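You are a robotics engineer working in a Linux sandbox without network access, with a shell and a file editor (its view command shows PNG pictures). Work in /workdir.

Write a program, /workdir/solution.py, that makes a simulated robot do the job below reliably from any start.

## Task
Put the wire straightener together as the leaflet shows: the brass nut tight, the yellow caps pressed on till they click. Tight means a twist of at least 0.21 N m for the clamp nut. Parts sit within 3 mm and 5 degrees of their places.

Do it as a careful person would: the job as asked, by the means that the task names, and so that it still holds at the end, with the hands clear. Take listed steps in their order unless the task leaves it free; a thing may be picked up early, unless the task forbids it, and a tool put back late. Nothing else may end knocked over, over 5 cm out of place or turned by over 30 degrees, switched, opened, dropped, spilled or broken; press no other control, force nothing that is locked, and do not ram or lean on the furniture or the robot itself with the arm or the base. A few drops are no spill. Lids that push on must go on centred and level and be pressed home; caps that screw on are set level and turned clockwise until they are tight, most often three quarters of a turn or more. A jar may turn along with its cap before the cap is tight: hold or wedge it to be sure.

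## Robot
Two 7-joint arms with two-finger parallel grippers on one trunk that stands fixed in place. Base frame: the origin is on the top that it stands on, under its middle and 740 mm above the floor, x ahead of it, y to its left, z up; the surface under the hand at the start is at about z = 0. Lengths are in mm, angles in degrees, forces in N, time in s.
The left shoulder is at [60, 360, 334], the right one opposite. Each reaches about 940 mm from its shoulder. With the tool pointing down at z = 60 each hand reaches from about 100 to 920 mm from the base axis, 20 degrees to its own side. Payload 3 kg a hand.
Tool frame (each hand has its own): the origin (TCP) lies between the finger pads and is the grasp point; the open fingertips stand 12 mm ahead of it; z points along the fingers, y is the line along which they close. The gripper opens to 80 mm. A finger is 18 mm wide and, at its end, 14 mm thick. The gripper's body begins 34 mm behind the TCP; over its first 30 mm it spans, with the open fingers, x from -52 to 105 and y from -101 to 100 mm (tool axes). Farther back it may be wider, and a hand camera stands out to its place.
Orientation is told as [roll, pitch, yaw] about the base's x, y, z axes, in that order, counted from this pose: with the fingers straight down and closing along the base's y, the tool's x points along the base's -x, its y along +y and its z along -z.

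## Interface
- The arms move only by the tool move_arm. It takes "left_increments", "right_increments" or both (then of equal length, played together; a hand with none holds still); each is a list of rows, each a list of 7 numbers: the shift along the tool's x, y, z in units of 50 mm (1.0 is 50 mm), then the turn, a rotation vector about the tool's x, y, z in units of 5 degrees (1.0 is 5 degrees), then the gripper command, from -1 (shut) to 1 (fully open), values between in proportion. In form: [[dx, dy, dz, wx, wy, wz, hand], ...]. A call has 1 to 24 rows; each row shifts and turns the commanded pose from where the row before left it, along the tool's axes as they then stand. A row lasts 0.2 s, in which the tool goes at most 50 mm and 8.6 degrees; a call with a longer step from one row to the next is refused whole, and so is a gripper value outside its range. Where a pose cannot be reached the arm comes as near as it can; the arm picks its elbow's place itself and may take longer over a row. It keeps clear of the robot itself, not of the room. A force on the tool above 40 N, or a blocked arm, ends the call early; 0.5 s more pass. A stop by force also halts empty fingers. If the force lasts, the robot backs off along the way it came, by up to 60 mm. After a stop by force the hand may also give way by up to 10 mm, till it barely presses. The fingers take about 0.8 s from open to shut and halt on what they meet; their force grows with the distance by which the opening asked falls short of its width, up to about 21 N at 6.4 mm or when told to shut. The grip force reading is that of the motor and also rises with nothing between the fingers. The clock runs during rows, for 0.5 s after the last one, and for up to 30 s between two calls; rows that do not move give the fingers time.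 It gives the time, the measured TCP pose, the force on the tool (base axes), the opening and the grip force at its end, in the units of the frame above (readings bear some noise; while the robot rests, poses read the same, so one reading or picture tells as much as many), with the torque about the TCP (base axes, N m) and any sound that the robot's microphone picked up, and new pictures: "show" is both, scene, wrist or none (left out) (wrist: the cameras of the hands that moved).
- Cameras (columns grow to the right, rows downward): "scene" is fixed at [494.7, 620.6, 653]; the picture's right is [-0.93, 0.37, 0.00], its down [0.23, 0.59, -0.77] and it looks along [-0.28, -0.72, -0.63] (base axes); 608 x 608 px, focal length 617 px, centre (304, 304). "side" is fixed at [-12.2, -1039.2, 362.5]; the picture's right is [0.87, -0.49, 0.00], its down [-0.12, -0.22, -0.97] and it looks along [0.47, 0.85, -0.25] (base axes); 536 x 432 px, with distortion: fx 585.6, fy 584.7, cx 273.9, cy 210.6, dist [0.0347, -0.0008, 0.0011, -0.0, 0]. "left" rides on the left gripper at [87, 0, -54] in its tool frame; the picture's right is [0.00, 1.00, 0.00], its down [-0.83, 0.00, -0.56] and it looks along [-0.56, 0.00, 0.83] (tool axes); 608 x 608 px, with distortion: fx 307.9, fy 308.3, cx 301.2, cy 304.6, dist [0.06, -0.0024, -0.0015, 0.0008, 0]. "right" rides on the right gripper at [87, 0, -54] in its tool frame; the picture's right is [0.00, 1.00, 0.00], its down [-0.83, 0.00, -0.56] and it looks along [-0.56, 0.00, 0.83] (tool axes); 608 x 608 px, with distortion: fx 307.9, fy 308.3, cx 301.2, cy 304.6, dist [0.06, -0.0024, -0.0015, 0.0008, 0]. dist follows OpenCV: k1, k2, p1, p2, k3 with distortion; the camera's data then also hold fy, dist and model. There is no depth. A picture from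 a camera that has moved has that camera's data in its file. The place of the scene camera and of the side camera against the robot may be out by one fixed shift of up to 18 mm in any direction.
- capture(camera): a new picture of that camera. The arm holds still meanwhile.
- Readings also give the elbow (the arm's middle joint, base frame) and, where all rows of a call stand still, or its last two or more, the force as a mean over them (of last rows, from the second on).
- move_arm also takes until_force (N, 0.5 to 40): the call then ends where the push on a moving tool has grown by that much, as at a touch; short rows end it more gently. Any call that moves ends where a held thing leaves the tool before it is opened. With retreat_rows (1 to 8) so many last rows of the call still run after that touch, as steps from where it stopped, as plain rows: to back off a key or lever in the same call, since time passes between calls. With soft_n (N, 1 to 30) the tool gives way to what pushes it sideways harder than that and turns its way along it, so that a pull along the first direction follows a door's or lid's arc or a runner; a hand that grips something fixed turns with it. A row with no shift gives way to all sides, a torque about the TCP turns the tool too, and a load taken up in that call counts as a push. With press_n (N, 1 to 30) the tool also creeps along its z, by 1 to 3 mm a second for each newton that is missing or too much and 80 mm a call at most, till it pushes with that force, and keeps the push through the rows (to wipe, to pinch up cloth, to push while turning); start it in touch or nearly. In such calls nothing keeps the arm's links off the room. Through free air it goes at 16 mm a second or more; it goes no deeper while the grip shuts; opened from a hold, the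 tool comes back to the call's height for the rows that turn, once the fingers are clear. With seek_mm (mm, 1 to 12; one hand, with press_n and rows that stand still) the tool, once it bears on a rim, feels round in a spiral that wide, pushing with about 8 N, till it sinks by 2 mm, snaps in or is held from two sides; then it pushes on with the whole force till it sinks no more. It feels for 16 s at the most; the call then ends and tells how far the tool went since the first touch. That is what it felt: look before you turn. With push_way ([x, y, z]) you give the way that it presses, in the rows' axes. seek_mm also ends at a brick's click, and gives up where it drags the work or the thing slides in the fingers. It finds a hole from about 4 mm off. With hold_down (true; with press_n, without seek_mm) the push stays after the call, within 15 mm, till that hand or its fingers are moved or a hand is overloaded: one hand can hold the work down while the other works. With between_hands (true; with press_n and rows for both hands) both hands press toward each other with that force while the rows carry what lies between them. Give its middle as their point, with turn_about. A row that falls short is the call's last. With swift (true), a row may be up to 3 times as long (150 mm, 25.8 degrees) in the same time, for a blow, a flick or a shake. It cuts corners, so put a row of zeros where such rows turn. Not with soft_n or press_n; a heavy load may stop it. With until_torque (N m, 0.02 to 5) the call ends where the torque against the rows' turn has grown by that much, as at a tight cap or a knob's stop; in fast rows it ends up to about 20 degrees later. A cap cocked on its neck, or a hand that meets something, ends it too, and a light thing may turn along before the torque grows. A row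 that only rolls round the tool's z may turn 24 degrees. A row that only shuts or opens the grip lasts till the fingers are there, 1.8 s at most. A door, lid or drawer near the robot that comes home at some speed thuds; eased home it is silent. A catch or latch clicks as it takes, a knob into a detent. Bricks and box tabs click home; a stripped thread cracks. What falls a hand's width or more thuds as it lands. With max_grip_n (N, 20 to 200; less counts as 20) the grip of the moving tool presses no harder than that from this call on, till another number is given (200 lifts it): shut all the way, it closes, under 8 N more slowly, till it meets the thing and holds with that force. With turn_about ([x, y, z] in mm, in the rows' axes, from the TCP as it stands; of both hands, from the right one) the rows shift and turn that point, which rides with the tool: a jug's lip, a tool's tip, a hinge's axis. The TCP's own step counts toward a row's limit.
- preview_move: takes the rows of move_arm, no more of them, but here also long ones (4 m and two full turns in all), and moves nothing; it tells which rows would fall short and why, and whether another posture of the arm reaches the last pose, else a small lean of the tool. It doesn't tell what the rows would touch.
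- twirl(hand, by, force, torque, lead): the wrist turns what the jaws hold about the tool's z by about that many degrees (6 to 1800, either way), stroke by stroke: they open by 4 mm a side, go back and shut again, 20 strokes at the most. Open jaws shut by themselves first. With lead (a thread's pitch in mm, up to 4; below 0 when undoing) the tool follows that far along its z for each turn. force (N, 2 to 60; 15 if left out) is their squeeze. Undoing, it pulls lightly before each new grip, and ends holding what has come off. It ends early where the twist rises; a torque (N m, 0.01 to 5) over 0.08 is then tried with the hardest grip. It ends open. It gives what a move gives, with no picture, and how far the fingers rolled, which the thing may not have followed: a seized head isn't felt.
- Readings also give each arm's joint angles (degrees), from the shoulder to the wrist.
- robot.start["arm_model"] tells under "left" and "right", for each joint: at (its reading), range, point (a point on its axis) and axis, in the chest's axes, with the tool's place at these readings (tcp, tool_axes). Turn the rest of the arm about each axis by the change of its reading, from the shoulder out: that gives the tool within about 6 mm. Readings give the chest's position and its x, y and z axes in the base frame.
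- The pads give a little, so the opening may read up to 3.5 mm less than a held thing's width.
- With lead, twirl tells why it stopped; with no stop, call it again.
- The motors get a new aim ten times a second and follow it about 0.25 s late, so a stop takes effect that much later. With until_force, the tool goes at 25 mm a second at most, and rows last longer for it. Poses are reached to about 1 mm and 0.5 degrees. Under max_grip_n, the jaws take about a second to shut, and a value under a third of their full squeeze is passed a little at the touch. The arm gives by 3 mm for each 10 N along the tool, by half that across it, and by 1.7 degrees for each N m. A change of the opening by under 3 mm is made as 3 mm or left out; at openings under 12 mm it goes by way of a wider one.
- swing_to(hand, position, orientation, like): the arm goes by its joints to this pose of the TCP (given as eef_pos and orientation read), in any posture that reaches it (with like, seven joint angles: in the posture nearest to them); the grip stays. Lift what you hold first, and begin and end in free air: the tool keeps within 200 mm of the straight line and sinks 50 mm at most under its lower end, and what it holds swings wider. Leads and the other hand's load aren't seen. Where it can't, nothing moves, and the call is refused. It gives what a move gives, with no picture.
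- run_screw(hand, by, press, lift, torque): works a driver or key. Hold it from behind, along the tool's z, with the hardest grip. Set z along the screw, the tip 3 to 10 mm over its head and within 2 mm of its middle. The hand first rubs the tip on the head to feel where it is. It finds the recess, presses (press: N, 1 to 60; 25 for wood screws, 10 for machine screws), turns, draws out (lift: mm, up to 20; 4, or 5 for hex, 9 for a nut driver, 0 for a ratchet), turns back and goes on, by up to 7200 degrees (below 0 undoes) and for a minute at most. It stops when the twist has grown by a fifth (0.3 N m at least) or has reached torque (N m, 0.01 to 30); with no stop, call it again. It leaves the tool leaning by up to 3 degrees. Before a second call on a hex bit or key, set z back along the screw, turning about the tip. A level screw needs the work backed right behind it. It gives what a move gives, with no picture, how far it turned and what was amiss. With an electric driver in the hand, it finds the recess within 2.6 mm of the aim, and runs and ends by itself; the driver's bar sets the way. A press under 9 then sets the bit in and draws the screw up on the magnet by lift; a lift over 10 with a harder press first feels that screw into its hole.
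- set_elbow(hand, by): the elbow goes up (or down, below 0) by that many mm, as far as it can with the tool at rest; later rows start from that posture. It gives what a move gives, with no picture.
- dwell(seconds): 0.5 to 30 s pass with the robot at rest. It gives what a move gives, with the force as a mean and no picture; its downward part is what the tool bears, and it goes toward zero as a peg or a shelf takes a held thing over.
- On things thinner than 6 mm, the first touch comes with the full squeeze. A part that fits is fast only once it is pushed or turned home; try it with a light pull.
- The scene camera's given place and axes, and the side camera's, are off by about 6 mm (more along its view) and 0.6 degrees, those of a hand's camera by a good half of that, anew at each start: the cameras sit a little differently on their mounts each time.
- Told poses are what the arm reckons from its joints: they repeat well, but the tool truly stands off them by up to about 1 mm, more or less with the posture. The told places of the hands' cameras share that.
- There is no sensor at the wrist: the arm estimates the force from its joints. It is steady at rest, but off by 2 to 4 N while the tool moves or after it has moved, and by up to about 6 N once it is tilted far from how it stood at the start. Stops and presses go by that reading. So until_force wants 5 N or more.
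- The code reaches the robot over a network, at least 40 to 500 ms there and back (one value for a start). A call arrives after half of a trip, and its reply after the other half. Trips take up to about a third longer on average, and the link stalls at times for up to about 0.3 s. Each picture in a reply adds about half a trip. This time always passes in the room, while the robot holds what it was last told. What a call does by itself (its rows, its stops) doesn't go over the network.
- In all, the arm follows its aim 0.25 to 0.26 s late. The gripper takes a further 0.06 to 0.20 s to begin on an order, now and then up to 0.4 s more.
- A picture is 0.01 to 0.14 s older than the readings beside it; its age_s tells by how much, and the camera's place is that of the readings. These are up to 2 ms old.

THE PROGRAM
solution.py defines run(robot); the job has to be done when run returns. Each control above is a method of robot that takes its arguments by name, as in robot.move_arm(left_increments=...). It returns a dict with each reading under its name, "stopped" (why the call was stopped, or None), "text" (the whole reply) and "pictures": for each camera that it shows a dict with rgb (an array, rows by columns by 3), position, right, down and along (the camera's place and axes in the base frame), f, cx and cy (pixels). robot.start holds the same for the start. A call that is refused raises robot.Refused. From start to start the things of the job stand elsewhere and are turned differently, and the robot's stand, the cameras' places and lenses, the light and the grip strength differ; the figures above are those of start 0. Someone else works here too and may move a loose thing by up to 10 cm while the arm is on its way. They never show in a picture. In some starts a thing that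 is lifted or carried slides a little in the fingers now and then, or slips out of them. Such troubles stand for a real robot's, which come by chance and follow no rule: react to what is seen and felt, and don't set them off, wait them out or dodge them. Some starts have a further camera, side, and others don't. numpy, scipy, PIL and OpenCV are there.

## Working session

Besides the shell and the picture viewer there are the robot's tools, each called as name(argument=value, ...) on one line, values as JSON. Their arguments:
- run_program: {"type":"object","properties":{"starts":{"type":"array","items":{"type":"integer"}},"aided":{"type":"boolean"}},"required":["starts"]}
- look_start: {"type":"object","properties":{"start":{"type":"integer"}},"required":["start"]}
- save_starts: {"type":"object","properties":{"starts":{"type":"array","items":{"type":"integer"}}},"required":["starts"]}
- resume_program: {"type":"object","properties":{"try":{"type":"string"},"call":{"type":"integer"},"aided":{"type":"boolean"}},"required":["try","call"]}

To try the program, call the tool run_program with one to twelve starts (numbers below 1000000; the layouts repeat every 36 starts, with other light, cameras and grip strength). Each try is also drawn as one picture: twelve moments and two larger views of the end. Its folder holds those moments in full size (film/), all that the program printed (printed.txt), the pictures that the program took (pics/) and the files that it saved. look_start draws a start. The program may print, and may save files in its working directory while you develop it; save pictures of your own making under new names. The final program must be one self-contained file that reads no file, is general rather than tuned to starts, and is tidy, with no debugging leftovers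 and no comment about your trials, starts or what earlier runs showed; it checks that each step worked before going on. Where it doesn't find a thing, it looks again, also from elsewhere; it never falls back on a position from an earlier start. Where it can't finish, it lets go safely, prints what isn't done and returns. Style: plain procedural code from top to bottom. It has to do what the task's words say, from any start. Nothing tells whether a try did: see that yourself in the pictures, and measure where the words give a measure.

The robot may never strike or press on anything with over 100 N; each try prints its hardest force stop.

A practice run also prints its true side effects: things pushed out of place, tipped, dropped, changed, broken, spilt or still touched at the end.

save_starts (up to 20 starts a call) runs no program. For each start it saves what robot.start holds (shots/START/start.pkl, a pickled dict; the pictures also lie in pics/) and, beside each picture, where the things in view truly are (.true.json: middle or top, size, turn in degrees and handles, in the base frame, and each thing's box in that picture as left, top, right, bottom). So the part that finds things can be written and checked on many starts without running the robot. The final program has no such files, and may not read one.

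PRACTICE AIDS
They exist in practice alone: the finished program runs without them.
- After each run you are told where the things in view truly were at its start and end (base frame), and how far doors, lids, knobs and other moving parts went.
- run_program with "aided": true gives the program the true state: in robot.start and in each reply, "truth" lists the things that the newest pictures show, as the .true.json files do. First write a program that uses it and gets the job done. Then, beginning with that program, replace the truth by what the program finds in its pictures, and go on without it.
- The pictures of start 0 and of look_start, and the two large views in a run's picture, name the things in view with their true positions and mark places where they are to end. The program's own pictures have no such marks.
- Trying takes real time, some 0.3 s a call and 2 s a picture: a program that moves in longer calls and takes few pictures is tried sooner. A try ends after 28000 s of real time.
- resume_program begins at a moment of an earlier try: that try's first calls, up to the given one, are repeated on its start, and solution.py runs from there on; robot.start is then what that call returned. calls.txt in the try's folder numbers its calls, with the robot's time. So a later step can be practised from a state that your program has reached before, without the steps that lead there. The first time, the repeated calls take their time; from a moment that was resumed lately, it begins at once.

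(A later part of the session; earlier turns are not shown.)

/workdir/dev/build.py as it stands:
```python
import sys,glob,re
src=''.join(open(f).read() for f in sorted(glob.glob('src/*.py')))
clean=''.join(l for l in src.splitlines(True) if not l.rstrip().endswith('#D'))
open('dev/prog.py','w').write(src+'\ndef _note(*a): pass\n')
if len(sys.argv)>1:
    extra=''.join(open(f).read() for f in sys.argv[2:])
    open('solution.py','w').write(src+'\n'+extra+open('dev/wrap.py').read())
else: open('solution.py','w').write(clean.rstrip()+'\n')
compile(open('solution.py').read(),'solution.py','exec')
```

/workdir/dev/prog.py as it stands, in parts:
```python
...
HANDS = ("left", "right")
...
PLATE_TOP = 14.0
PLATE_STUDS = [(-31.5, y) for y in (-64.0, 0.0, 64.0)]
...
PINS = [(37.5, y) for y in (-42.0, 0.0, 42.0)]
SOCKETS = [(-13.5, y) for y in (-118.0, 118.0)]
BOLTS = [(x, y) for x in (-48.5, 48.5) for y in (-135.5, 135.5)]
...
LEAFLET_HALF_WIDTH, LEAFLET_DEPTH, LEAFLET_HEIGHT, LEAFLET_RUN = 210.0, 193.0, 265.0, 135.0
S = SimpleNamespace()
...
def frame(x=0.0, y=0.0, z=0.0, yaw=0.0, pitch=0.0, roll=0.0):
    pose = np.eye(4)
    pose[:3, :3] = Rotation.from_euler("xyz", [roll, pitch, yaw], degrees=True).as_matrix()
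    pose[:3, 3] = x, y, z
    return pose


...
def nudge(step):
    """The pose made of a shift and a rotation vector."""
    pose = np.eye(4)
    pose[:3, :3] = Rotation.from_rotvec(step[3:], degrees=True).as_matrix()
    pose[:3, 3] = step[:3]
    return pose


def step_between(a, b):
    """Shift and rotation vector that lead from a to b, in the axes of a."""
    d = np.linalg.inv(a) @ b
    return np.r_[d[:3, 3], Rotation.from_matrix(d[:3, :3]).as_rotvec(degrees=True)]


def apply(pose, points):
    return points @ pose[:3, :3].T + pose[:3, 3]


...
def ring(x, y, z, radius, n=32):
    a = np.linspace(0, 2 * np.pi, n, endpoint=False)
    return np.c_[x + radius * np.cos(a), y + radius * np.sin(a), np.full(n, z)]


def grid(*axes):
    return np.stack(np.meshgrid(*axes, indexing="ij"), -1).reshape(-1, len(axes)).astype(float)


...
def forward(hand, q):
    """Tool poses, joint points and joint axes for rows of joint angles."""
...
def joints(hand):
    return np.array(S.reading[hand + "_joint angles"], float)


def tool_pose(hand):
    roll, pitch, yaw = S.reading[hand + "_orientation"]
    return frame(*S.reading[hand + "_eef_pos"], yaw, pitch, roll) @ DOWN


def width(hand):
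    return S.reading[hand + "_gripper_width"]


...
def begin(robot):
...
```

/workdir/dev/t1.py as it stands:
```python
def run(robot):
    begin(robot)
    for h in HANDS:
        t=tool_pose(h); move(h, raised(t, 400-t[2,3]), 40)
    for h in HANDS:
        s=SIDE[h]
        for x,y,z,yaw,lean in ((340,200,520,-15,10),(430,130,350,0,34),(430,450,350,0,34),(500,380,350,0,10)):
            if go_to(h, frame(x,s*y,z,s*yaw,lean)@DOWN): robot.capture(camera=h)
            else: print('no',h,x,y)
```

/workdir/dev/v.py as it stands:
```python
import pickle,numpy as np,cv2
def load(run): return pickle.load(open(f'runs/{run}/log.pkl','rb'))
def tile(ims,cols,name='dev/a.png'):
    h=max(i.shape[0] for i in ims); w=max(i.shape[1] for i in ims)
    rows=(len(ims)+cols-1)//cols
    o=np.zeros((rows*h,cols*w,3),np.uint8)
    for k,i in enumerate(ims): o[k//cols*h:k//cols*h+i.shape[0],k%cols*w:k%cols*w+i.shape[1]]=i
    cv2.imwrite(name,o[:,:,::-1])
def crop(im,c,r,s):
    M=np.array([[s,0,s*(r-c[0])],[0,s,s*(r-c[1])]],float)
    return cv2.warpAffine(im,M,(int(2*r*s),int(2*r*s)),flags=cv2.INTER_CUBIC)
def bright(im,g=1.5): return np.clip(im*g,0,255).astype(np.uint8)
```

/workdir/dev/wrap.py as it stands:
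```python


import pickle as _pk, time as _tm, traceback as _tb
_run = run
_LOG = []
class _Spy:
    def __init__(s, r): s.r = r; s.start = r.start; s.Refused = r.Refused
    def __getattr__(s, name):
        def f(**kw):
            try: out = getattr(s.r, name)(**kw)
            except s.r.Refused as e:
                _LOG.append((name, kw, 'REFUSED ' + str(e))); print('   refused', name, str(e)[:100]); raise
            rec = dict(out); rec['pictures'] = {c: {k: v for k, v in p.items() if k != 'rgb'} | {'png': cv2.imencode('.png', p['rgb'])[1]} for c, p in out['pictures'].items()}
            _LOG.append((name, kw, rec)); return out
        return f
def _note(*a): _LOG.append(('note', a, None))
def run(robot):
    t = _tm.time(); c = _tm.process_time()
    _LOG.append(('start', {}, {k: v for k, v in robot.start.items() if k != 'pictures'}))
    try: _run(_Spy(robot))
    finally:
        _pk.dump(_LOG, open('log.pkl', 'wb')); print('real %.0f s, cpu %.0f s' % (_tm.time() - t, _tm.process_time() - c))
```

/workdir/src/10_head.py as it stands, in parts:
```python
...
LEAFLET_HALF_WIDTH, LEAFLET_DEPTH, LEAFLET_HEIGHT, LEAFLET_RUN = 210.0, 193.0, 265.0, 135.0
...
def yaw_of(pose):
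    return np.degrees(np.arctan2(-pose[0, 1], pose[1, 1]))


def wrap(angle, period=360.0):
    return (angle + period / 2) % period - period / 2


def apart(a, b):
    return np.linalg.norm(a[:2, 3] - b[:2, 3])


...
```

View /workdir/dev/a.png

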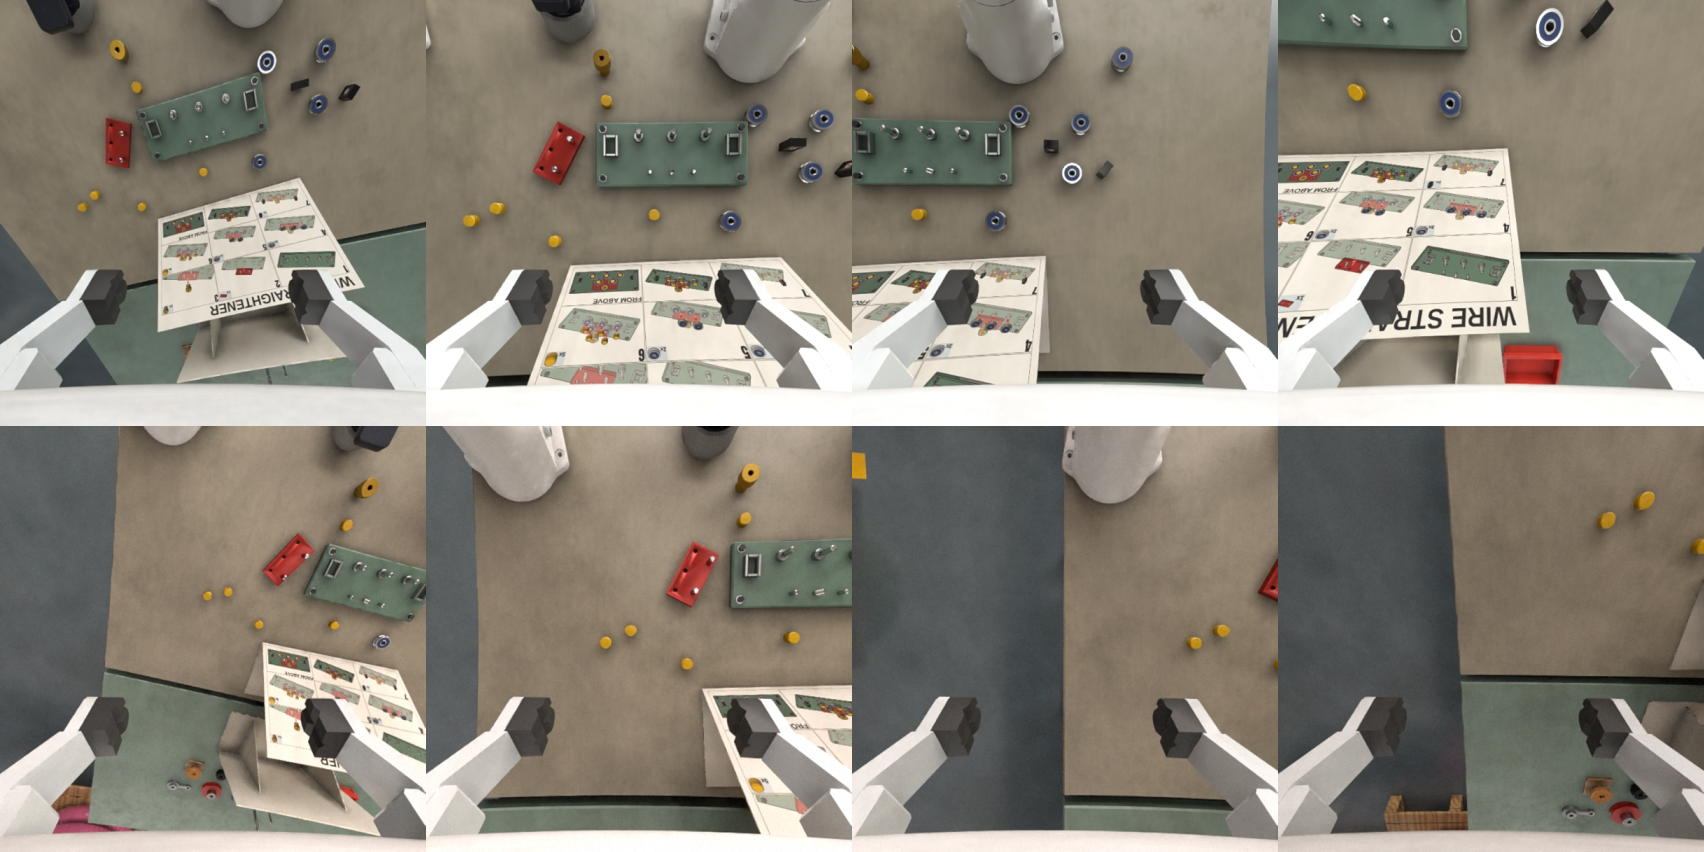

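```bash
cd /workdir; cat > /tmp/a.py <<'E'
import sys; sys.path.insert(0,'dev')
from v import *
import prog as P
from prog import *
np.set_printoptions(precision=2,suppress=True,linewidth=150)
for run in ['012_start0','012_start29']:
    L=load(run); st=L[0][2]
    class R: start=st
    begin(R)
    for name,kw,r in L[1:]:
        if name!='capture':
            if isinstance(r,dict): S.reading=r
            continue
        h=kw['camera']; p=r['pictures'][h]
        C=np.eye(4); C[:3,:3]=np.array([p['right'],p['down'],p['along']]).T; C[:3,3]=p['position']
        M=np.eye(4); M[:3,:3]=np.array([[0,1,0],[-.826,0,-.564],[-.564,0,.826]]).T; M[:3,3]=86.4,0,-52.6
        T=tool_pose(h); F=forward(h,joints(h))[0][0]
        print(h,step_between(T@M,C),step_between(F@M,C))
    print({k:v for k,v in p.items() if k!='png'}); print(S.reading['text'])
E
python3 /tmp/a.py
```

```text
left [ 0.4   0.53  0.06  0.06 -0.06 -0.  ] [ 0.49  0.8  -0.01  0.04 -0.02 -0.05]
left [ 0.08  0.55  0.1  -0.01 -0.11 -0.04] [-0.03  0.66 -0.03 -0.04 -0.1   0.01]
left [-0.13  0.68 -0.45 -0.02 -0.03 -0.  ] [ 0.21  0.44 -0.48  0.03 -0.05  0.04]
left [ 0.34  0.33  0.37  0.   -0.09 -0.  ] [ 0.84  0.09  0.42  0.09 -0.09 -0.07]
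right [-0.76 -0.26 -0.84 -0.04 -0.02 -0.06] [-0.48 -0.01 -1.32 -0.05  0.06 -0.07]
right [-0.7   0.05 -0.41 -0.09 -0.06 -0.  ] [-0.37 -0.21 -0.45  0.03 -0.04 -0.05]
right [ 0.07  0.42 -0.58  0.06 -0.13 -0.01] [-0.54  0.31 -0.74 -0.01 -0.16  0.  ]
right [-0.34  0.07 -0.4   0.02 -0.06 -0.01] [ 0.2   0.33 -0.49  0.01 -0.06 -0.14]
{'position': array([ 424.2, -380.2,  417.3]), 'right': array([-0.,  1., -0.]), 'down': array([0.91, 0.  , 0.41]), 'along': array([ 0.41,  0.  , -0.91]), 'f': 307.9, 'cx': 301.2, 'cy': 304.6, 'fy': 308.3, 'dist': array([ 0.06, -0.  , -0.  ,  0.  ,  0.  ]), 'model': 'radial', 'age_s': 0.107}
clock: 33.1
left_eef_pos: [311.3, 315.5, 617.5]
left_orientation: [0.0, 0.0, -30.1]
left_wrist_force: [-0.2, -0.7, 0.6]
left_torque: [0.0, -0.19, -0.31]
left_gripper_width: 80.1
left_grip_force: 0.0
left_joint angles: [9.9, -45.0, 0.1, 115.0, 0.0, 110.0, -20.1]
left_elbow: [-103.0, 388.0, 616.2]
right_eef_pos: [499.9, -379.6, 349.7]
right_orientation: [0.0, 10.3, 0.2]
right_wrist_force: [0.1, -1.8, 0.6]
right_torque: [-0.01, -0.08, 0.01]
right_gripper_width: 80.1
right_grip_force: 0.0
right_joint angles: [-3.0, -13.1, 0.5, 128.7, -0.3, 74.7, -2.5]
right_elbow: [69.0, -359.9, 660.9]
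chest position: [-0.1, -0.1, 333.9]
chest axes: [[1.0, 0.0, 0.0], [0.0, 1.0, 0.0], [0.0, 0.0, 1.0]]
left [ 0.42 -1.36  0.2   0.12 -0.01  0.01] [ 0.52 -0.92  0.11  0.08 -0.05 -0.13]
left [ 0.46 -1.61  0.06  0.03 -0.03 -0.04] [ 0.62 -1.22  0.68  0.08 -0.02 -0.09]
left [ 0.22 -1.26 -0.04  0.11  0.    0.03] [ 0.38 -0.93  0.16  0.11 -0.03 -0.07]
left [ 0.49 -1.65 -0.15  0.04 -0.01 -0.03] [ 0.77 -1.5   0.06  0.03 -0.01  0.01]
right [ 0.03  0.41 -0.29  0.07 -0.05 -0.04] [ 0.16  0.5  -0.77  0.01  0.01 -0.11]
right [-0.1   0.62 -0.77  0.05 -0.05 -0.01] [ 0.05  0.52 -0.27  0.08 -0.02 -0.13]
right [-0.11  0.88 -0.25  0.08 -0.04 -0.03] [ 0.17  1.09  0.21  0.13 -0.09 -0.09]
right [-0.19  0.79 -0.41  0.12 -0.02 -0.08] [-0.06  0.27 -0.22  0.11  0.   -0.01]
{'position': array([ 424.1, -380.1,  417.8]), 'right': array([-0.,  1., -0.]), 'down': array([0.91, 0.  , 0.41]), 'along': array([ 0.41, -0.  , -0.91]), 'f': 307.9, 'cx': 301.2, 'cy': 304.6, 'fy': 308.3, 'dist': array([ 0.06, -0.  , -0.  ,  0.  ,  0.  ]), 'model': 'radial', 'age_s': 0.085}
clock: 36.5
left_eef_pos: [311.0, 316.5, 618.1]
left_orientation: [0.1, 0.0, -29.9]
left_wrist_force: [0.1, -0.6, 0.7]
left_torque: [0.14, -0.06, -0.2]
left_gripper_width: 80.1
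left_grip_force: 0.0
left_joint angles: [10.0, -45.1, -0.1, 115.0, -0.1, 110.1, -20.0]
left_elbow: [-103.1, 388.9, 616.3]
right_eef_pos: [499.5, -380.0, 350.3]
right_orientation: [-0.1, 10.0, 0.0]
right_wrist_force: [-0.4, 0.1, -1.5]
right_torque: [0.0, 0.25, 0.08]
right_gripper_width: 80.1
right_grip_force: 0.0
right_joint angles: [-2.8, -13.3, 0.4, 128.8, -0.5, 74.5, -2.3]
right_elbow: [67.0, -360.0, 661.0]
chest position: [-0.0, -0.0, 334.1]
chest axes: [[1.0, 0.0, 0.0], [0.0, 1.0, 0.0], [0.0, 0.0, 1.0]]
```

```bash
cd /workdir; cat > src/30_see.py <<'E'

# ---------------------------------------------------------------- pictures

TABLE_COLOUR = np.array([130.0, 120.0, 100.0])
GREEN, RED, BLUE, YELLOW = (-1, 1, 0), (1, -1, 0), (-1, 0, 1), (1, 0, -1)
BRIGHT, DARK = (1, 0, 0), (-0.34, -0.33, -0.33)


def told_mount(hand):
    picture = S.reading["pictures"][hand]
    camera = np.eye(4)
    camera[:3, :3] = Rotation.from_matrix(np.array([picture[k] for k in ("right", "down", "along")]).T).as_matrix()
    camera[:3, 3] = picture["position"]
    return np.linalg.inv(tool_pose(hand)) @ camera


def camera_of(view):
    return view.tool @ S.mount[view.hand]


def project(view, points):
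    camera = camera_of(view)
    seen = (points - camera[:3, 3]) @ camera[:3, :3]
    x, y = (seen[..., i] / np.maximum(seen[..., 2], 1) for i in (0, 1))
    k1, k2, p1, p2, k3 = view.dist
    r = np.minimum(x * x + y * y, 6)
    k = 1 + r * (k1 + r * (k2 + r * k3))
    bent = np.stack([x * k + 2 * p1 * x * y + p2 * (r + 2 * x * x), y * k + p1 * (r + 2 * y * y) + 2 * p2 * x * y], -1)
    return bent * view.focal + view.centre


def on_level(view, pixels, z):
    """Where the rays through the pixels meet the given height."""
    flat = cv2.undistortPoints((np.reshape(pixels, (-1, 1, 2)) - view.centre) / view.focal, np.eye(3), view.dist)
    camera = camera_of(view)
    rays = np.c_[flat[:, 0], np.ones(len(flat))] @ camera[:3, :3].T
    return camera[:3, 3] + rays * (z - camera[2, 3]) / np.minimum(rays[:, 2:], -1e-3)


def cover(view, mask, points, margin=0):
    """Sets the pixels that the convex body of these points takes up."""
    hull = cv2.convexHull(np.clip(project(view, points), -3000, 3000).round().astype(np.int32))
    cv2.fillConvexPoly(mask, hull, 1)
    if margin:
        cv2.polylines(mask, [hull], True, 1, 2 * margin)
    return mask


def read_at(image, pixels, outside):
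    """The image's values at the nearest pixels."""
    column, row = np.moveaxis(np.rint(pixels).astype(int), -1, 0)
    inside = (column >= 3) & (row >= 3) & (column < image.shape[1] - 3) & (row < image.shape[0] - 3)
    return np.where(inside, image[row * inside, column * inside], outside)


def robot_mask(view):
    """The pixels that the fingers, the arms and the mast take up."""
    mask = np.zeros(view.rgb.shape[:2], np.uint8)
    half = width(view.hand) / 2
    bodies = [grid([-30, 24], np.linspace(-100, 100, 9), [-36])]
    for s in (1, -1):
        bodies += [grid([-9, 9], [s * half, s * (half + 14)], [-9, 12]),
                   np.vstack([grid([-9, 9], [s * (half + 4), s * (half + 15)], [-6]),
                              grid([-11, 11], [s * (half + 6), s * (half + 28)], [-36])])]
    for body in bodies:
        cover(view, mask, apply(view.tool, body), 4)
    cover(view, mask, np.vstack([ring(0, 0, 0, 50), ring(0, 0, 60, 50)]), 2)
    cover(view, mask, grid([-120, 72], [-27, 27], [60, 112]), 2)
    for hand in HANDS:
        x, y = S.model[hand]["point"][0][:2]
        cover(view, mask, np.vstack([ring(x, y, 0, 72), ring(x, y, 200, 62)]))
    return mask


def look(hand):
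    """A picture from the hand's camera, with colours scaled so that the table always looks alike."""
    picture = S.robot.capture(camera=hand)["pictures"][hand]
    view = SimpleNamespace(hand=hand, tool=tool_pose(hand), rgb=np.array(picture["rgb"], np.float32),
                           focal=np.array([picture["f"], picture.get("fy", picture["f"])]),
                           centre=np.array([picture["cx"], picture["cy"]]) - 0.5,
                           dist=np.array(picture.get("dist", np.zeros(5)), float))
    view.hidden = robot_mask(view)
    spots = project(view, grid(np.arange(100, 480, 10), np.arange(-420, 420, 10), [0]))
    column, row = np.rint(spots[read_at(view.hidden, spots, 1) == 0]).astype(int).T
    table = np.median(view.rgb[row, column] if len(row) > 100 else view.rgb[view.hidden == 0], 0)
    tint = S.tint.setdefault(hand, TABLE_COLOUR / table)
    view.rgb = cv2.GaussianBlur(view.rgb * np.float32(tint * TABLE_COLOUR[1] / (tint * table)[1]), (0, 0), 0.7)
    return view


# ---------------------------------------------------------------- fitting shapes to edges

def slab(half_x, half_y, top):
    """A block with a chamfer round its top."""
    return np.vstack([grid([-half_x, half_x], [-half_y, half_y], [0.5, top - 1]),
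                      grid([1 - half_x, half_x - 1], [1 - half_y, half_y - 1], [top])])


def lathed(*rings):
    return np.vstack([ring(0, 0, z, radius, 48) for z, radius in rings])


# Convex outlines, each with the colour that is stronger inside it than outside and the least step at its edge.
SHAPES = {
    "plate": [(slab(62.5, 150, PLATE_TOP), GREEN, 3)]
             + [(ring(x, y, z, r), BRIGHT, 8) for x, y in PLATE_STUDS for z, r in ((51, 5), (26.2, 10))]
             + [(ring(x, y, 31, 4), BRIGHT, 8) for x, y in PINS[::2]]
             + [(grid([x - 19.5, x + 19.5], [y - 13.5, y + 13.5], [28]), BRIGHT, 8) for x, y in SOCKETS]
             + [(ring(x, y, 16, 8), BRIGHT, 8) for x, y in BOLTS],
    "slide": [(slab(29, 56, 12.4), RED, 8)]
             + [(ring(16, y, 12.4, 4.3), (-1, 0, 0), 8) for y in (-42, 0, 42)]
             + [(ring(-17, y, 35.2, 5), (0, 1, 0), 8) for y in (-32, 32)],
    "roller": [(lathed((14.9, 15.9)), BLUE, 5), (lathed((14.9, 8.6)), YELLOW, 5), (lathed((15, 5.2)), DARK, 8)],
    "cap": [(lathed((0.3, 11), (13.5, 11), (15, 9.5)), YELLOW, 8)],
    "nut": [(lathed((20, 15.5), (35, 15.5)), YELLOW, 8), (lathed((0.3, 11.5), (18, 11.5)), YELLOW, 8),
            (lathed((35, 4.4)), DARK, 8)],
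    "guide": [(grid([-8, 8], [-14, 14], [0, 34]), DARK, 6)],
    "leaflet": [(np.array([[x, y, z] for x, z in ((0, 2), (LEAFLET_RUN, LEAFLET_HEIGHT))
                           for y in (-LEAFLET_HALF_WIDTH, LEAFLET_HALF_WIDTH)]), BRIGHT, 8)],
}


def outline(view, pose, corners):
    """Points a few pixels apart round the outline of a convex body, and the outward directions there."""
    pixels = project(view, apply(pose, corners))
    a = cv2.convexHull(pixels.astype(np.float32), returnPoints=False)[:, 0]
    b = np.roll(a, -1)
    along = pixels[b] - pixels[a]
    length = np.linalg.norm(along, axis=1)
    ends = np.r_[0, np.cumsum(length)]
    spacing = max(2.5, ends[-1] / 400)
    at = np.arange(spacing / 2, ends[-1], spacing)
    k = np.searchsorted(ends, at) - 1
    t = (at - ends[k]) / length[k]
    clear = (length[k] < 12) | (np.minimum(t, 1 - t) * length[k] > 2.5)
    k, t = k[clear], t[clear, None]
    return corners[a[k]] * (1 - t) + corners[b[k]] * t, np.c_[along[k, 1], -along[k, 0]] / length[k, None]


def find_edges(view, shape, pose, reach):
    """The outlines' points in sight, their outward directions, and the edge found for each (NaN if none)."""
    offsets = np.arange(-reach - 1, reach + 1.01, 0.5)
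    result = []
    for corners, colour, least in shape:
        points, normals = outline(view, pose, corners)
        pixels = project(view, apply(pose, points))
        sight = read_at(view.hidden, pixels, 1) == 0
        points, normals, pixels = points[sight], normals[sight], pixels[sight]
        lines = pixels[:, None] + offsets[:, None] * normals[:, None]
        lines = np.stack([lines + k * normals[:, None, ::-1] * [1, -1] for k in (-1, 0, 1)])
        profile = sum(weight * map_coordinates(view.rgb[..., c], [lines[..., 1], lines[..., 0]], order=1).mean(0)
                      for c, weight in enumerate(colour) if weight)
        drop = profile[:, :-2] - profile[:, 2:]
        peak = np.argmax(drop[:, 1:-1], 1) + 1
        before, best, after = (drop[np.arange(len(peak)), peak + i] for i in (-1, 0, 1))
        offset = offsets[peak + 1] + 0.25 * (before - after) / np.minimum(before - 2 * best + after, -1e-6)
        edges = pixels + normals * offset[:, None]
        real = (best > least) & (best >= before) & (best >= after) & (read_at(view.hidden, edges, 1) == 0)
        result.append((points, normals, np.where(real[:, None], edges, np.nan)))
    return [np.concatenate(column) for column in zip(*result)]


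def fit(view, shape, pose, doubt, reaches, axes=np.eye(4)):
    """Moves a shape onto the picture's edges; also tells what share of its outline is then matched.

    doubt tells how far the pose may be off along and about each of the axes, which are given in its own frame.
    """
    def moved(step):
        return pose @ axes @ nudge(step * doubt) @ np.linalg.inv(axes)

    def misses(step):
        return ((project(view, apply(moved(step), points[real])) - edges[real]) * normals[real]).sum(1)

    step = np.zeros(6)
    for reach in reaches:
        points, normals, edges = find_edges(view, shape, moved(step), reach)
        real = ~np.isnan(edges[:, 0])
        if real.sum() < 8:
            return pose, 0.0
        miss = misses(step)
        slope = np.array([misses(step + 1e-3 * unit) - miss for unit in np.eye(6)]).T / 1e-3
        change = np.zeros(6)
        for _ in range(6):
            weight = 1 / (1 + ((miss + slope @ change) / (reach / 5)) ** 2)
            change = -np.linalg.solve((slope.T * weight) @ slope + np.eye(6), slope.T @ (weight * miss) + step)
        step += change
    return moved(step), (np.abs(misses(step)) < 1).sum() / len(real)
E
cat > dev/off.py <<'E'
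import sys; sys.path.insert(0,'dev')
import pickle, glob, json, time
from v import *
from prog import *
import prog
np.set_printoptions(precision=2,suppress=True,linewidth=170)
class Fake:
    pass
def unpng(p):
    q=dict(p); q['rgb']=cv2.imdecode(p['png'],1); return q
def setup(run):
    L=load(run); st=dict(L[0][2]); st['pictures']={}
    for h in HANDS:
        j=json.load(open(f'runs/{run}/pics/000_{h}.json')); st['pictures'][h]=j
    R=Fake(); R.start=st; begin(R); return L,R
def views(run):
    L,R=setup(run); out=[]; notes=[]
    for i,(name,kw,r) in enumerate(L[1:],1):
        if name=='note': notes.append(kw); continue
        if name=='capture':
            h=kw['camera']
            if h not in HANDS: continue
            R.capture=lambda camera,r=r:{'pictures':{camera:unpng(r['pictures'][camera])}}
            v=look(h); v.i=i; v.reading=S.reading; v.notes=notes; notes=[]; out.append(v)
        elif isinstance(r,dict) and 'left_eef_pos' in r: S.reading=r
    return out
def truth(run):
    n=int(run.split('start')[1])%36
    return pickle.load(open('dev/lay.pkl','rb'))[n]
def img(v,mask=False):
    im=np.clip(v.rgb,0,255).astype(np.uint8).copy()
    if mask:
        c,_=cv2.findContours(v.hidden,cv2.RETR_LIST,cv2.CHAIN_APPROX_NONE); cv2.drawContours(im,c,-1,(255,0,0),1)
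    return im
def draw(v,items,s=1,box=None,mask=False,reach=2):
    im=img(v,mask); U=[]
    if s!=1: im=cv2.resize(im,None,fx=s,fy=s,interpolation=cv2.INTER_CUBIC)
    for shape,pose in items:
        if isinstance(shape,str): shape=SHAPES[shape]
        P,N,E=find_edges(v,shape,pose,reach); u=project(v,apply(pose,P)); U.append(u)
        ok=np.abs(((u-E)*N).sum(1))<1
        for z,o in zip((u+.5)*s,ok): cv2.circle(im,(int(z[0]),int(z[1])),0 if s<3 else 1,(0,255,0) if o else (255,0,255),-1)
    if box:
        c=np.vstack(U).mean(0) if len(np.vstack(U)) else np.array([304,304]); x,y=np.clip(c-box,0,608-2*box).astype(int)*s; im=im[y:y+2*box*s,x:x+2*box*s]
    return im
E
cat > src/90_run.py <<'E'


def begin(robot):
    S.robot, S.reading = robot, robot.start
    S.model = {h: {k: np.array(v) for k, v in robot.start["arm_model"][h].items()} for h in HANDS}
    S.chest = np.array(robot.start["chest position"], float)
    S.opening = {h: 80.0 for h in HANDS}
    S.mount = {h: told_mount(h) for h in HANDS}
    S.tint = {}
    S.random = np.random.default_rng(0)
    S.plate = S.leaflet = None
    S.loose, S.fitted = [], []
E
cat runs/012_start0/pics/000_left.json; python3 dev/build.py dbg dev/t1.py; cat > /tmp/a.py <<'E'
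import sys; sys.path.insert(0,'dev')
from off import *
ims=[]
for run in ['012_start0','012_start6']:
    V=views(run); print(S.tint)
    ims+=[img(V[i],True) for i in (0,1,6)]
tile(ims,3)
E
python3 /tmp/a.py
```

```text
{"position": [471.8, -43.5, 417.1], "right": [-0.0004, 1.0, -0.0016], "down": [0.826, 0.0013, 0.5636], "along": [0.5636, -0.0011, -0.826], "f": 307.9, "cx": 301.2, "cy": 304.6, "fy": 308.3, "dist": [0.06, -0.0024, -0.0015, 0.0008, 0], "model": "radial", "age_s": 0.088}{'left': array([1.12, 1.14, 1.15]), 'right': array([1.  , 1.01, 1.02])}
{'left': array([1.18, 1.24, 1.27]), 'right': array([1.19, 1.29, 1.35])}
```

View /workdir/dev/a.png

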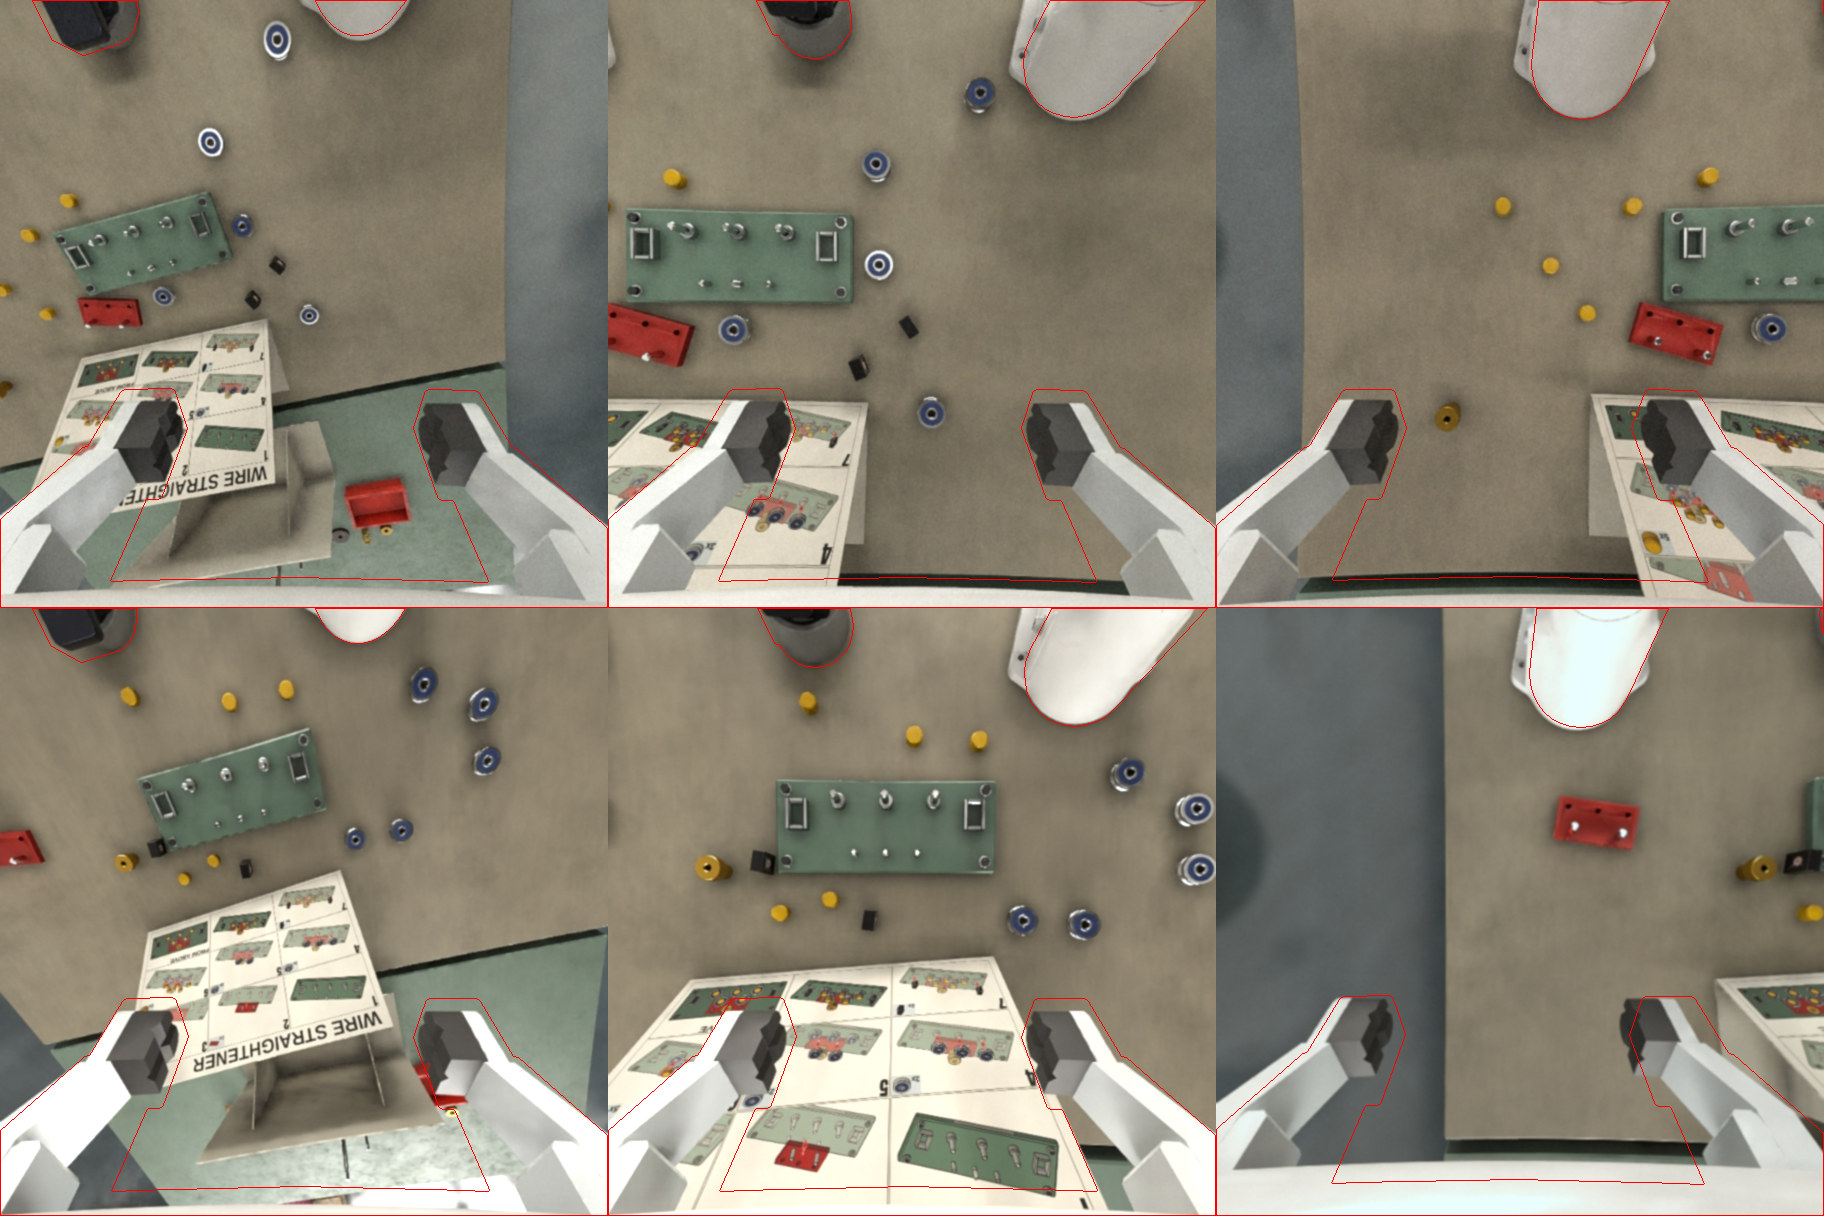

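```bash
cd /workdir; cat > src/40_find.py <<'E'


# ---------------------------------------------------------------- finding things

def coloured(view, kind):
    """The pixels that have the colour of that kind of thing."""
    r, g, b = np.moveaxis(view.rgb, -1, 0)
    if kind == "plate":
        return (g > 1.1 * r) & (g > 1.06 * b)
    if kind == "slide":
        return (g < 0.55 * r) & (r > 45)
    if kind == "roller":
        return (b > 1.2 * g) & (b > 1.2 * r) & (b > 40)
    if kind == "guide":
        return (np.maximum(r, b) < 52) | ((r < 92) & (b > 0.9 * r) & (b < 1.15 * r) & (g < 1.1 * r))
    return (b < 0.58 * g) & (g > 0.55 * r) & (r > 50)


def patches(mask, least):
    """The convex hulls of a mask's patches, as pixels."""
    contours = cv2.findContours(mask.astype(np.uint8), cv2.RETR_EXTERNAL, cv2.CHAIN_APPROX_SIMPLE)[0]
    return [cv2.convexHull(c)[:, 0] for c in contours if cv2.contourArea(c) >= least]


def overlap(view, hull, corners):
    """The common part of a patch and a convex body's outline, as a share of both together."""
    a, b = hull.astype(np.float32), cv2.convexHull(project(view, corners).astype(np.float32))
    common = cv2.intersectConvexConvex(a, b)[0]
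    return common / (cv2.contourArea(a) + cv2.contourArea(b) - common)


def rectangle(view, hull, z):
    """The middle, the heading of the short side and the sides of a patch that lies at height z."""
    (x, y), (a, b), yaw = cv2.minAreaRect(on_level(view, hull, z)[:, :2].astype(np.float32))
    return x, y, yaw + 90 * (a > b), min(a, b), max(a, b)


def find_leaflet(views):
    """Tries the leaflet's outline all over the table for the place where it is bright inside and dark outside."""
    def border(inset):
        slant = np.hypot(LEAFLET_RUN, LEAFLET_HEIGHT)
        across, up = LEAFLET_HALF_WIDTH - inset, slant - inset
        face = np.vstack([grid([inset, up], np.linspace(-180, 180, 7)), grid(np.linspace(30, 270, 6), [-across, across])])
        return np.c_[face[:, 0] * LEAFLET_RUN / slant, face[:, 1], face[:, 0] * LEAFLET_HEIGHT / slant]

    places = grid(np.arange(340, 700, 9), np.arange(-400, 400, 9), [0])
    brightness = [np.where(view.hidden, np.nan, view.rgb[..., 0]) for view in views]
    best, leaflet = 300, None
    for yaw in range(-27, 28, 3):
        score = 0
        for view, image in zip(views, brightness):
            inner, outer = (read_at(image, project(view, places[:, None] + apply(frame(yaw=yaw), border(inset))), np.nan)
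                            for inset in (10, -10))
            score += np.nansum(np.clip(np.minimum(inner - outer, inner - TABLE_COLOUR[0]), -30, 30), 1)
        if score.max() > best:
            best, leaflet = score.max(), frame(*places[score.argmax()], yaw)
    if leaflet is None:
        return None
    fits = [fit(view, SHAPES["leaflet"], leaflet, [6, 6, 0, 0, 0, 2], [8, 5, 4]) for view in views]
    return max(fits, key=lambda f: f[1])[0]


def leaflet_mask(view):
    corners = np.vstack([grid([-3, LEAFLET_DEPTH], [-1, 1], [0]), grid([LEAFLET_RUN], [-1, 1], [LEAFLET_HEIGHT])])
    corners[:, 1] *= LEAFLET_HALF_WIDTH
    corners = apply(S.leaflet, corners)
    camera = camera_of(view)
    edges = np.vstack([np.linspace(a, b, 12) for a in corners for b in corners])
    edges = edges[(edges - camera[:3, 3]) @ camera[:3, 2] > 20]
    mask = np.zeros_like(view.hidden)
    return cover(view, mask, edges, 2) if len(edges) else mask


def find_plate(views):
    best, plate = 0.3, None
    for view in views:
        for hull in patches(coloured(view, "plate") & ~(view.hidden | leaflet_mask(view)).astype(bool), 1500):
            x, y, yaw, short, long = rectangle(view, hull, PLATE_TOP)
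            if abs(short - 130) < 20 and abs(long - 303) < 20:
                for turn in (0, 180):
                    pose, share = fit(view, SHAPES["plate"], frame(x, y, 0, yaw + turn), [5, 5, 3, 0, 0, 2], [6, 4, 2])
                    if share > best:
                        best, plate = share, pose
    return plate


def body(kind):
    """The corners of what shows as one patch of the kind's colour."""
    return np.vstack([outline[0] for outline in SHAPES[kind][:2 if kind == "nut" else 1]])


def ground(x, y):
    """The height of the table, or of the plate where that is."""
    local = apply(np.linalg.inv(S.plate), np.array([x, y, 0.0]))
    return PLATE_TOP if abs(local[0]) < 62.5 and abs(local[1]) < 150 else 0.0


def identify(view, hull, kind):
    """How well a standing part of this kind explains a patch, and its pose."""
    corners = body(kind)
    middle = (corners[:, 2].min() + corners[:, 2].max()) / 2
    moments = cv2.moments(hull)
    centre = np.array([moments["m10"], moments["m01"]]) / moments["m00"]
    z = ground(*on_level(view, centre, middle + PLATE_TOP)[0, :2])
    x, y, _ = on_level(view, centre, z + middle)[0]
    yaws = {"slide": rectangle(view, hull, z + middle)[2] + np.array([0, 180]), "guide": range(0, 180, 30)}
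    best = 0, None
    for yaw in yaws.get(kind, [0]):
        pose = frame(x, y, z, yaw)
        if overlap(view, hull, apply(pose, corners)) > 0.42:
            pose, share = fit(view, SHAPES[kind], pose, [3, 3, 0, 0, 0, 10 * (kind in yaws)], [5, 3, 2])
            score = share * overlap(view, hull, apply(pose, corners))
            if score > best[0]:
                best = score, pose
    return best


def sightings(view):
    """The loose parts that a picture shows."""
    taken = view.hidden | leaflet_mask(view)
    for part in S.fitted:
        cover(view, taken, apply(part.pose, body(part.kind)), 4)
    found = []
    for kinds in (["slide"], ["cap", "nut"], ["roller"], ["guide"]):
        for hull in patches(coloured(view, kinds[0]) & (taken == 0), 25):
            x, y, _ = on_level(view, hull.mean(0), 10)[0]
            if -50 < x < 720 and abs(y) < 850:
                score, pose, kind = max(((*identify(view, hull, k), k) for k in kinds), key=lambda f: f[0])
                if score > 0.1:
                    found.append(SimpleNamespace(kind=kind, pose=pose, score=score))
    return found
E
cat >> dev/off.py <<'E'
NAME={'roller slide':'slide','grooved roller':'roller','wire guide':'guide','clamp nut':'nut','stud cap':'cap'}
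def tparts(run):
    return [SimpleNamespace(kind=NAME[t['name']],pose=frame(t['centre'][0],t['centre'][1],0,t['yaw']+90*(NAME[t['name']]=='slide'))) for t in truth(run)['things'] if t['name'] in NAME]
def tleaf(run):
    t=[t for t in truth(run)['things'] if t['name']=='leaflet'][0]
    return frame(*t['centre'][:2],0,t['yaw']+90)@frame(-96.5)
def xyy(p): return None if p is None else np.r_[p[:3,3],yaw_of(p)].round(1)
E
python3 dev/build.py dbg dev/t1.py; cat > /tmp/a.py <<'E'
import sys; sys.path.insert(0,'dev')
from off import *
for run in ['012_start0','012_start6','012_start29']:
    V=views(run); t=time.time()
    S.leaflet=find_leaflet([V[0],V[4]]); print(run,xyy(S.leaflet),xyy(tleaf(run)),time.time()-t); t=time.time()
    S.plate=find_plate([V[0],V[4]]); print(xyy(S.plate),truth(run)['plate'],time.time()-t)
    T=tparts(run); seen=[[] for _ in T]
    for i,v in enumerate(V):
        t=time.time(); F=sightings(v)
        for f in F:
            d=[apart(f.pose,p.pose) if p.kind==f.kind else 1e3 for p in T]; k=np.argmin(d)
            if d[k]>15: print('  false',i,f.kind,xyy(f.pose),round(f.score,2))
            else: seen[k].append('%d:%.2f/%.0f'%(i,f.score,d[k])+('/%.0f'%wrap(yaw_of(f.pose)-yaw_of(T[k].pose),180 if f.kind=='guide' else 360) if f.kind in('guide','slide') else ''))
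    print(time.time()-t)
    for p,s in zip(T,seen): print(p.kind,*s)
E
python3 /tmp/a.py
```

```text
012_start0 [ 526.4 -136.3    0.    -1.3] [ 519.5 -138.3    0.    -1. ] 1.4993715286254883
[ 322.6 -100.3    2.     0.1] (313.4584655761719, -114.1798095703125, 0.6227569580078125) 0.23713254928588867
  false 0 cap [ 544.  -542.9    0.    -0. ] 0.57
  false 0 guide [312.1  25.1  14.   91.4] 0.6
  false 1 guide [312.1  19.1  14.   90.4] 0.3
  false 1 guide [109.5 223.8   0.    1.7] 0.4
  false 2 guide [108.1 233.3   0.   19.4] 0.39
  false 4 guide [329.7  87.2   0.   92.1] 0.58
  false 4 guide [307.3  13.3  14.   89.1] 0.43
  false 4 guide [ 308.3 -220.    14.    90. ] 0.45
  false 5 guide [534.8 158.2   0.   30.8] 0.37
  false 5 guide [308.2  21.3  14.   90.3] 0.28
  false 5 guide [ 309.2 -219.2   14.    89.4] 0.43
  false 6 guide [ 310.9 -222.    14.    90.7] 0.22
  false 6 guide [ 313.3 -227.    14.    91.5] 0.17
  false 7 guide [ 421.9 -112.5    0.   110.2] 0.38
  false 7 guide [ 307.  -215.3   14.    90.9] 0.23
0.318575382232666
slide 0:0.58/5/-0 1:0.51/3/0 4:0.90/2/-0 5:0.98/1/-0 6:0.95/2/-0 7:0.94/0/-0
roller 1:0.88/3 2:0.86/2 3:0.90/4 4:0.77/3 5:0.93/3
roller 0:0.91/6 1:0.67/4 2:0.81/4 3:0.79/6 4:0.88/1 5:0.92/1
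roller 0:0.66/7 1:0.85/5 2:0.87/6 4:0.88/0 5:0.92/1
roller 0:0.75/6 1:0.86/3 4:0.85/2 5:0.90/1 6:0.92/2 7:0.95/0
roller 0:0.74/7 1:0.94/7 2:0.92/7 5:0.87/2
guide 0:0.72/6/6 1:0.44/4/1 2:0.59/2/-7 3:0.70/4/-4 4:0.77/1/3 5:0.86/2/3
guide 0:0.61/7/-0 1:0.69/5/-2 2:0.72/4/-3 3:0.83/5/-0 4:0.81/2/9 5:0.85/2/0
nut 4:0.61/3 6:0.59/2 7:0.56/2
cap 0:0.88/6 4:0.95/1 5:0.62/1 6:0.91/0
cap 4:0.76/2 5:0.96/2 6:0.96/1
cap 0:0.79/4 4:0.94/2 5:0.82/2 6:0.94/1 7:0.94/1
cap 0:0.30/7 4:0.91/2 5:0.94/2 6:0.96/1 7:0.90/1
cap 0:0.81/6 1:0.85/7 4:0.94/1 5:0.63/1 6:0.85/0
012_start6 [467.9  40.5   0.    4.2] [466.7  41.3   0.    4. ] 1.302417516708374
[272.   99.8   0.7  -0.1] (274.61529541015625, 101.22061157226562, -0.5405101776123047) 0.2091972827911377
  false 0 slide [ 265.9 -309.4    0.    -8.2] 0.25
  false 0 guide [257.7 -13.4  14.   90.8] 0.36
  false 0 guide [258.4 219.3  14.   89. ] 0.31
  false 0 guide [200.9 426.4   0.  119.5] 0.3
  false 1 guide [256.3 -22.5  14.   90.2] 0.3
  false 1 guide [255.7 217.9  14.   90.4] 0.43
  false 1 guide [204.5 420.6   0.  143. ] 0.33
  false 2 guide [262.3 219.3  14.   89. ] 0.2
  false 2 guide [263.4 222.8  14.   65.5] 0.21
  false 4 guide [263.3 205.7  14.   92.2] 0.47
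  false 4 guide [262.9 -29.6  14.   91.3] 0.47
  false 5 guide [258.9 -22.   14.   90.1] 0.24
  false 5 guide [265.2 202.1  14.   91.7] 0.25
  false 6 guide [ 551.5 -295.5    0.    90.1] 0.22
  false 7 cap [ 326.7 -119.5    0.    -0. ] 0.2
0.07591629028320312
slide 4:0.86/6/0 5:0.78/3/0 6:0.78/6/0
roller 0:0.85/1 1:0.92/1 2:0.93/3 3:0.91/1 4:0.54/9
roller 0:0.97/0 1:0.94/1 2:0.79/4
roller 0:0.92/1 1:0.89/1 2:0.94/3 3:0.91/2 4:0.46/9
roller 0:0.94/1 1:0.81/1 2:0.80/3 3:0.89/1
roller 0:0.88/0 1:0.84/1 2:0.40/3
guide 0:0.63/1/4 1:0.73/2/-1 4:0.42/6/-17 6:0.36/4/27
guide 0:0.64/0/4 1:0.34/3/-15 2:0.77/4/7 3:0.81/3/3 4:0.58/7/-14 5:0.63/7/5
nut 0:0.52/2 1:0.57/3 4:0.55/6 5:0.60/5 6:0.53/7
cap 0:0.70/0 1:0.91/1 2:0.75/4 4:0.76/11 5:0.63/12
cap 0:0.59/1 1:0.62/1 4:0.49/7 5:0.50/7
cap 0:0.55/1 1:0.60/2 4:0.46/6 5:0.62/5 6:0.67/6 7:0.70/8
cap 0:0.76/0 1:0.75/2 2:0.84/4 4:0.67/10 5:0.56/10
cap 0:0.54/0 1:0.90/4 4:0.68/9 5:0.77/8
012_start29 [479.8 206.1   0.    2.2] [486.6 207.6   0.    2. ] 1.3180789947509766
[272.5 198.1  -4.1   0.1] (260.1419219970703, 184.03268432617188, 1.6365814208984375) 0.2529408931732178
  false 0 guide [259.   84.8  14.   90.5] 0.47
  false 0 guide [308.6 468.    0.   95.2] 0.39
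  false 0 guide [259.8 313.2  14.   90.5] 0.48
  false 0 guide [213.7 484.7   0.   90.1] 0.4
  false 1 guide [405.1 316.1   0.   60.1] 0.37
  false 1 guide [255.9  81.4  14.   89.4] 0.45
  false 1 guide [255.5 318.8  14.   91.1] 0.34
  false 1 guide [198.  362.6   0.   88.2] 0.37
  false 2 cap [104.2  70.1   0.   -0. ] 0.66
  false 2 guide [256.3 315.6  14.   90. ] 0.23
  false 2 guide [262.1  88.4  14.   88.6] 0.25
  false 4 guide [249.5 309.7  14.  122.4] 0.22
  false 4 guide [250.1  80.8  14.   87.3] 0.3
  false 4 guide [250.5  75.3  14.   88.8] 0.22
  false 5 guide [249.6  92.4  14.   88.9] 0.18
0.07718110084533691
slide 0:0.70/0/-0 1:0.72/2/-0 4:0.86/10/-1 5:0.87/10/-0
roller 0:0.92/5 1:0.86/5 2:0.82/2
roller 0:0.93/4 1:0.87/5 2:0.70/2 3:0.75/3
roller 2:0.78/3
roller 0:0.86/3 1:0.85/4 2:0.93/2 3:0.91/1 4:0.71/8
roller 0:0.71/4 1:0.83/4 2:0.80/1
guide 0:0.71/5/5 1:0.16/15/-12 3:0.44/4/0
guide 0:0.75/4/1 1:0.74/4/3 2:0.67/1/1
nut 0:0.25/5 1:0.61/1 4:0.54/11 5:0.65/13
cap 0:0.87/0 1:0.96/2 4:0.80/9 5:0.80/7 7:0.55/9
cap 0:0.82/2 1:0.92/3 2:0.84/2 3:0.76/2 4:0.45/8 5:0.70/8
cap 0:0.70/2 1:0.66/1 2:0.58/4 4:0.58/9 5:0.80/10
cap 0:0.83/1 1:0.96/3 4:0.93/9 5:0.93/8 6:0.79/8 7:0.95/9
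cap 0:0.86/1 1:0.88/3 4:0.92/9 5:0.94/8 6:0.82/8 7:0.91/9
```

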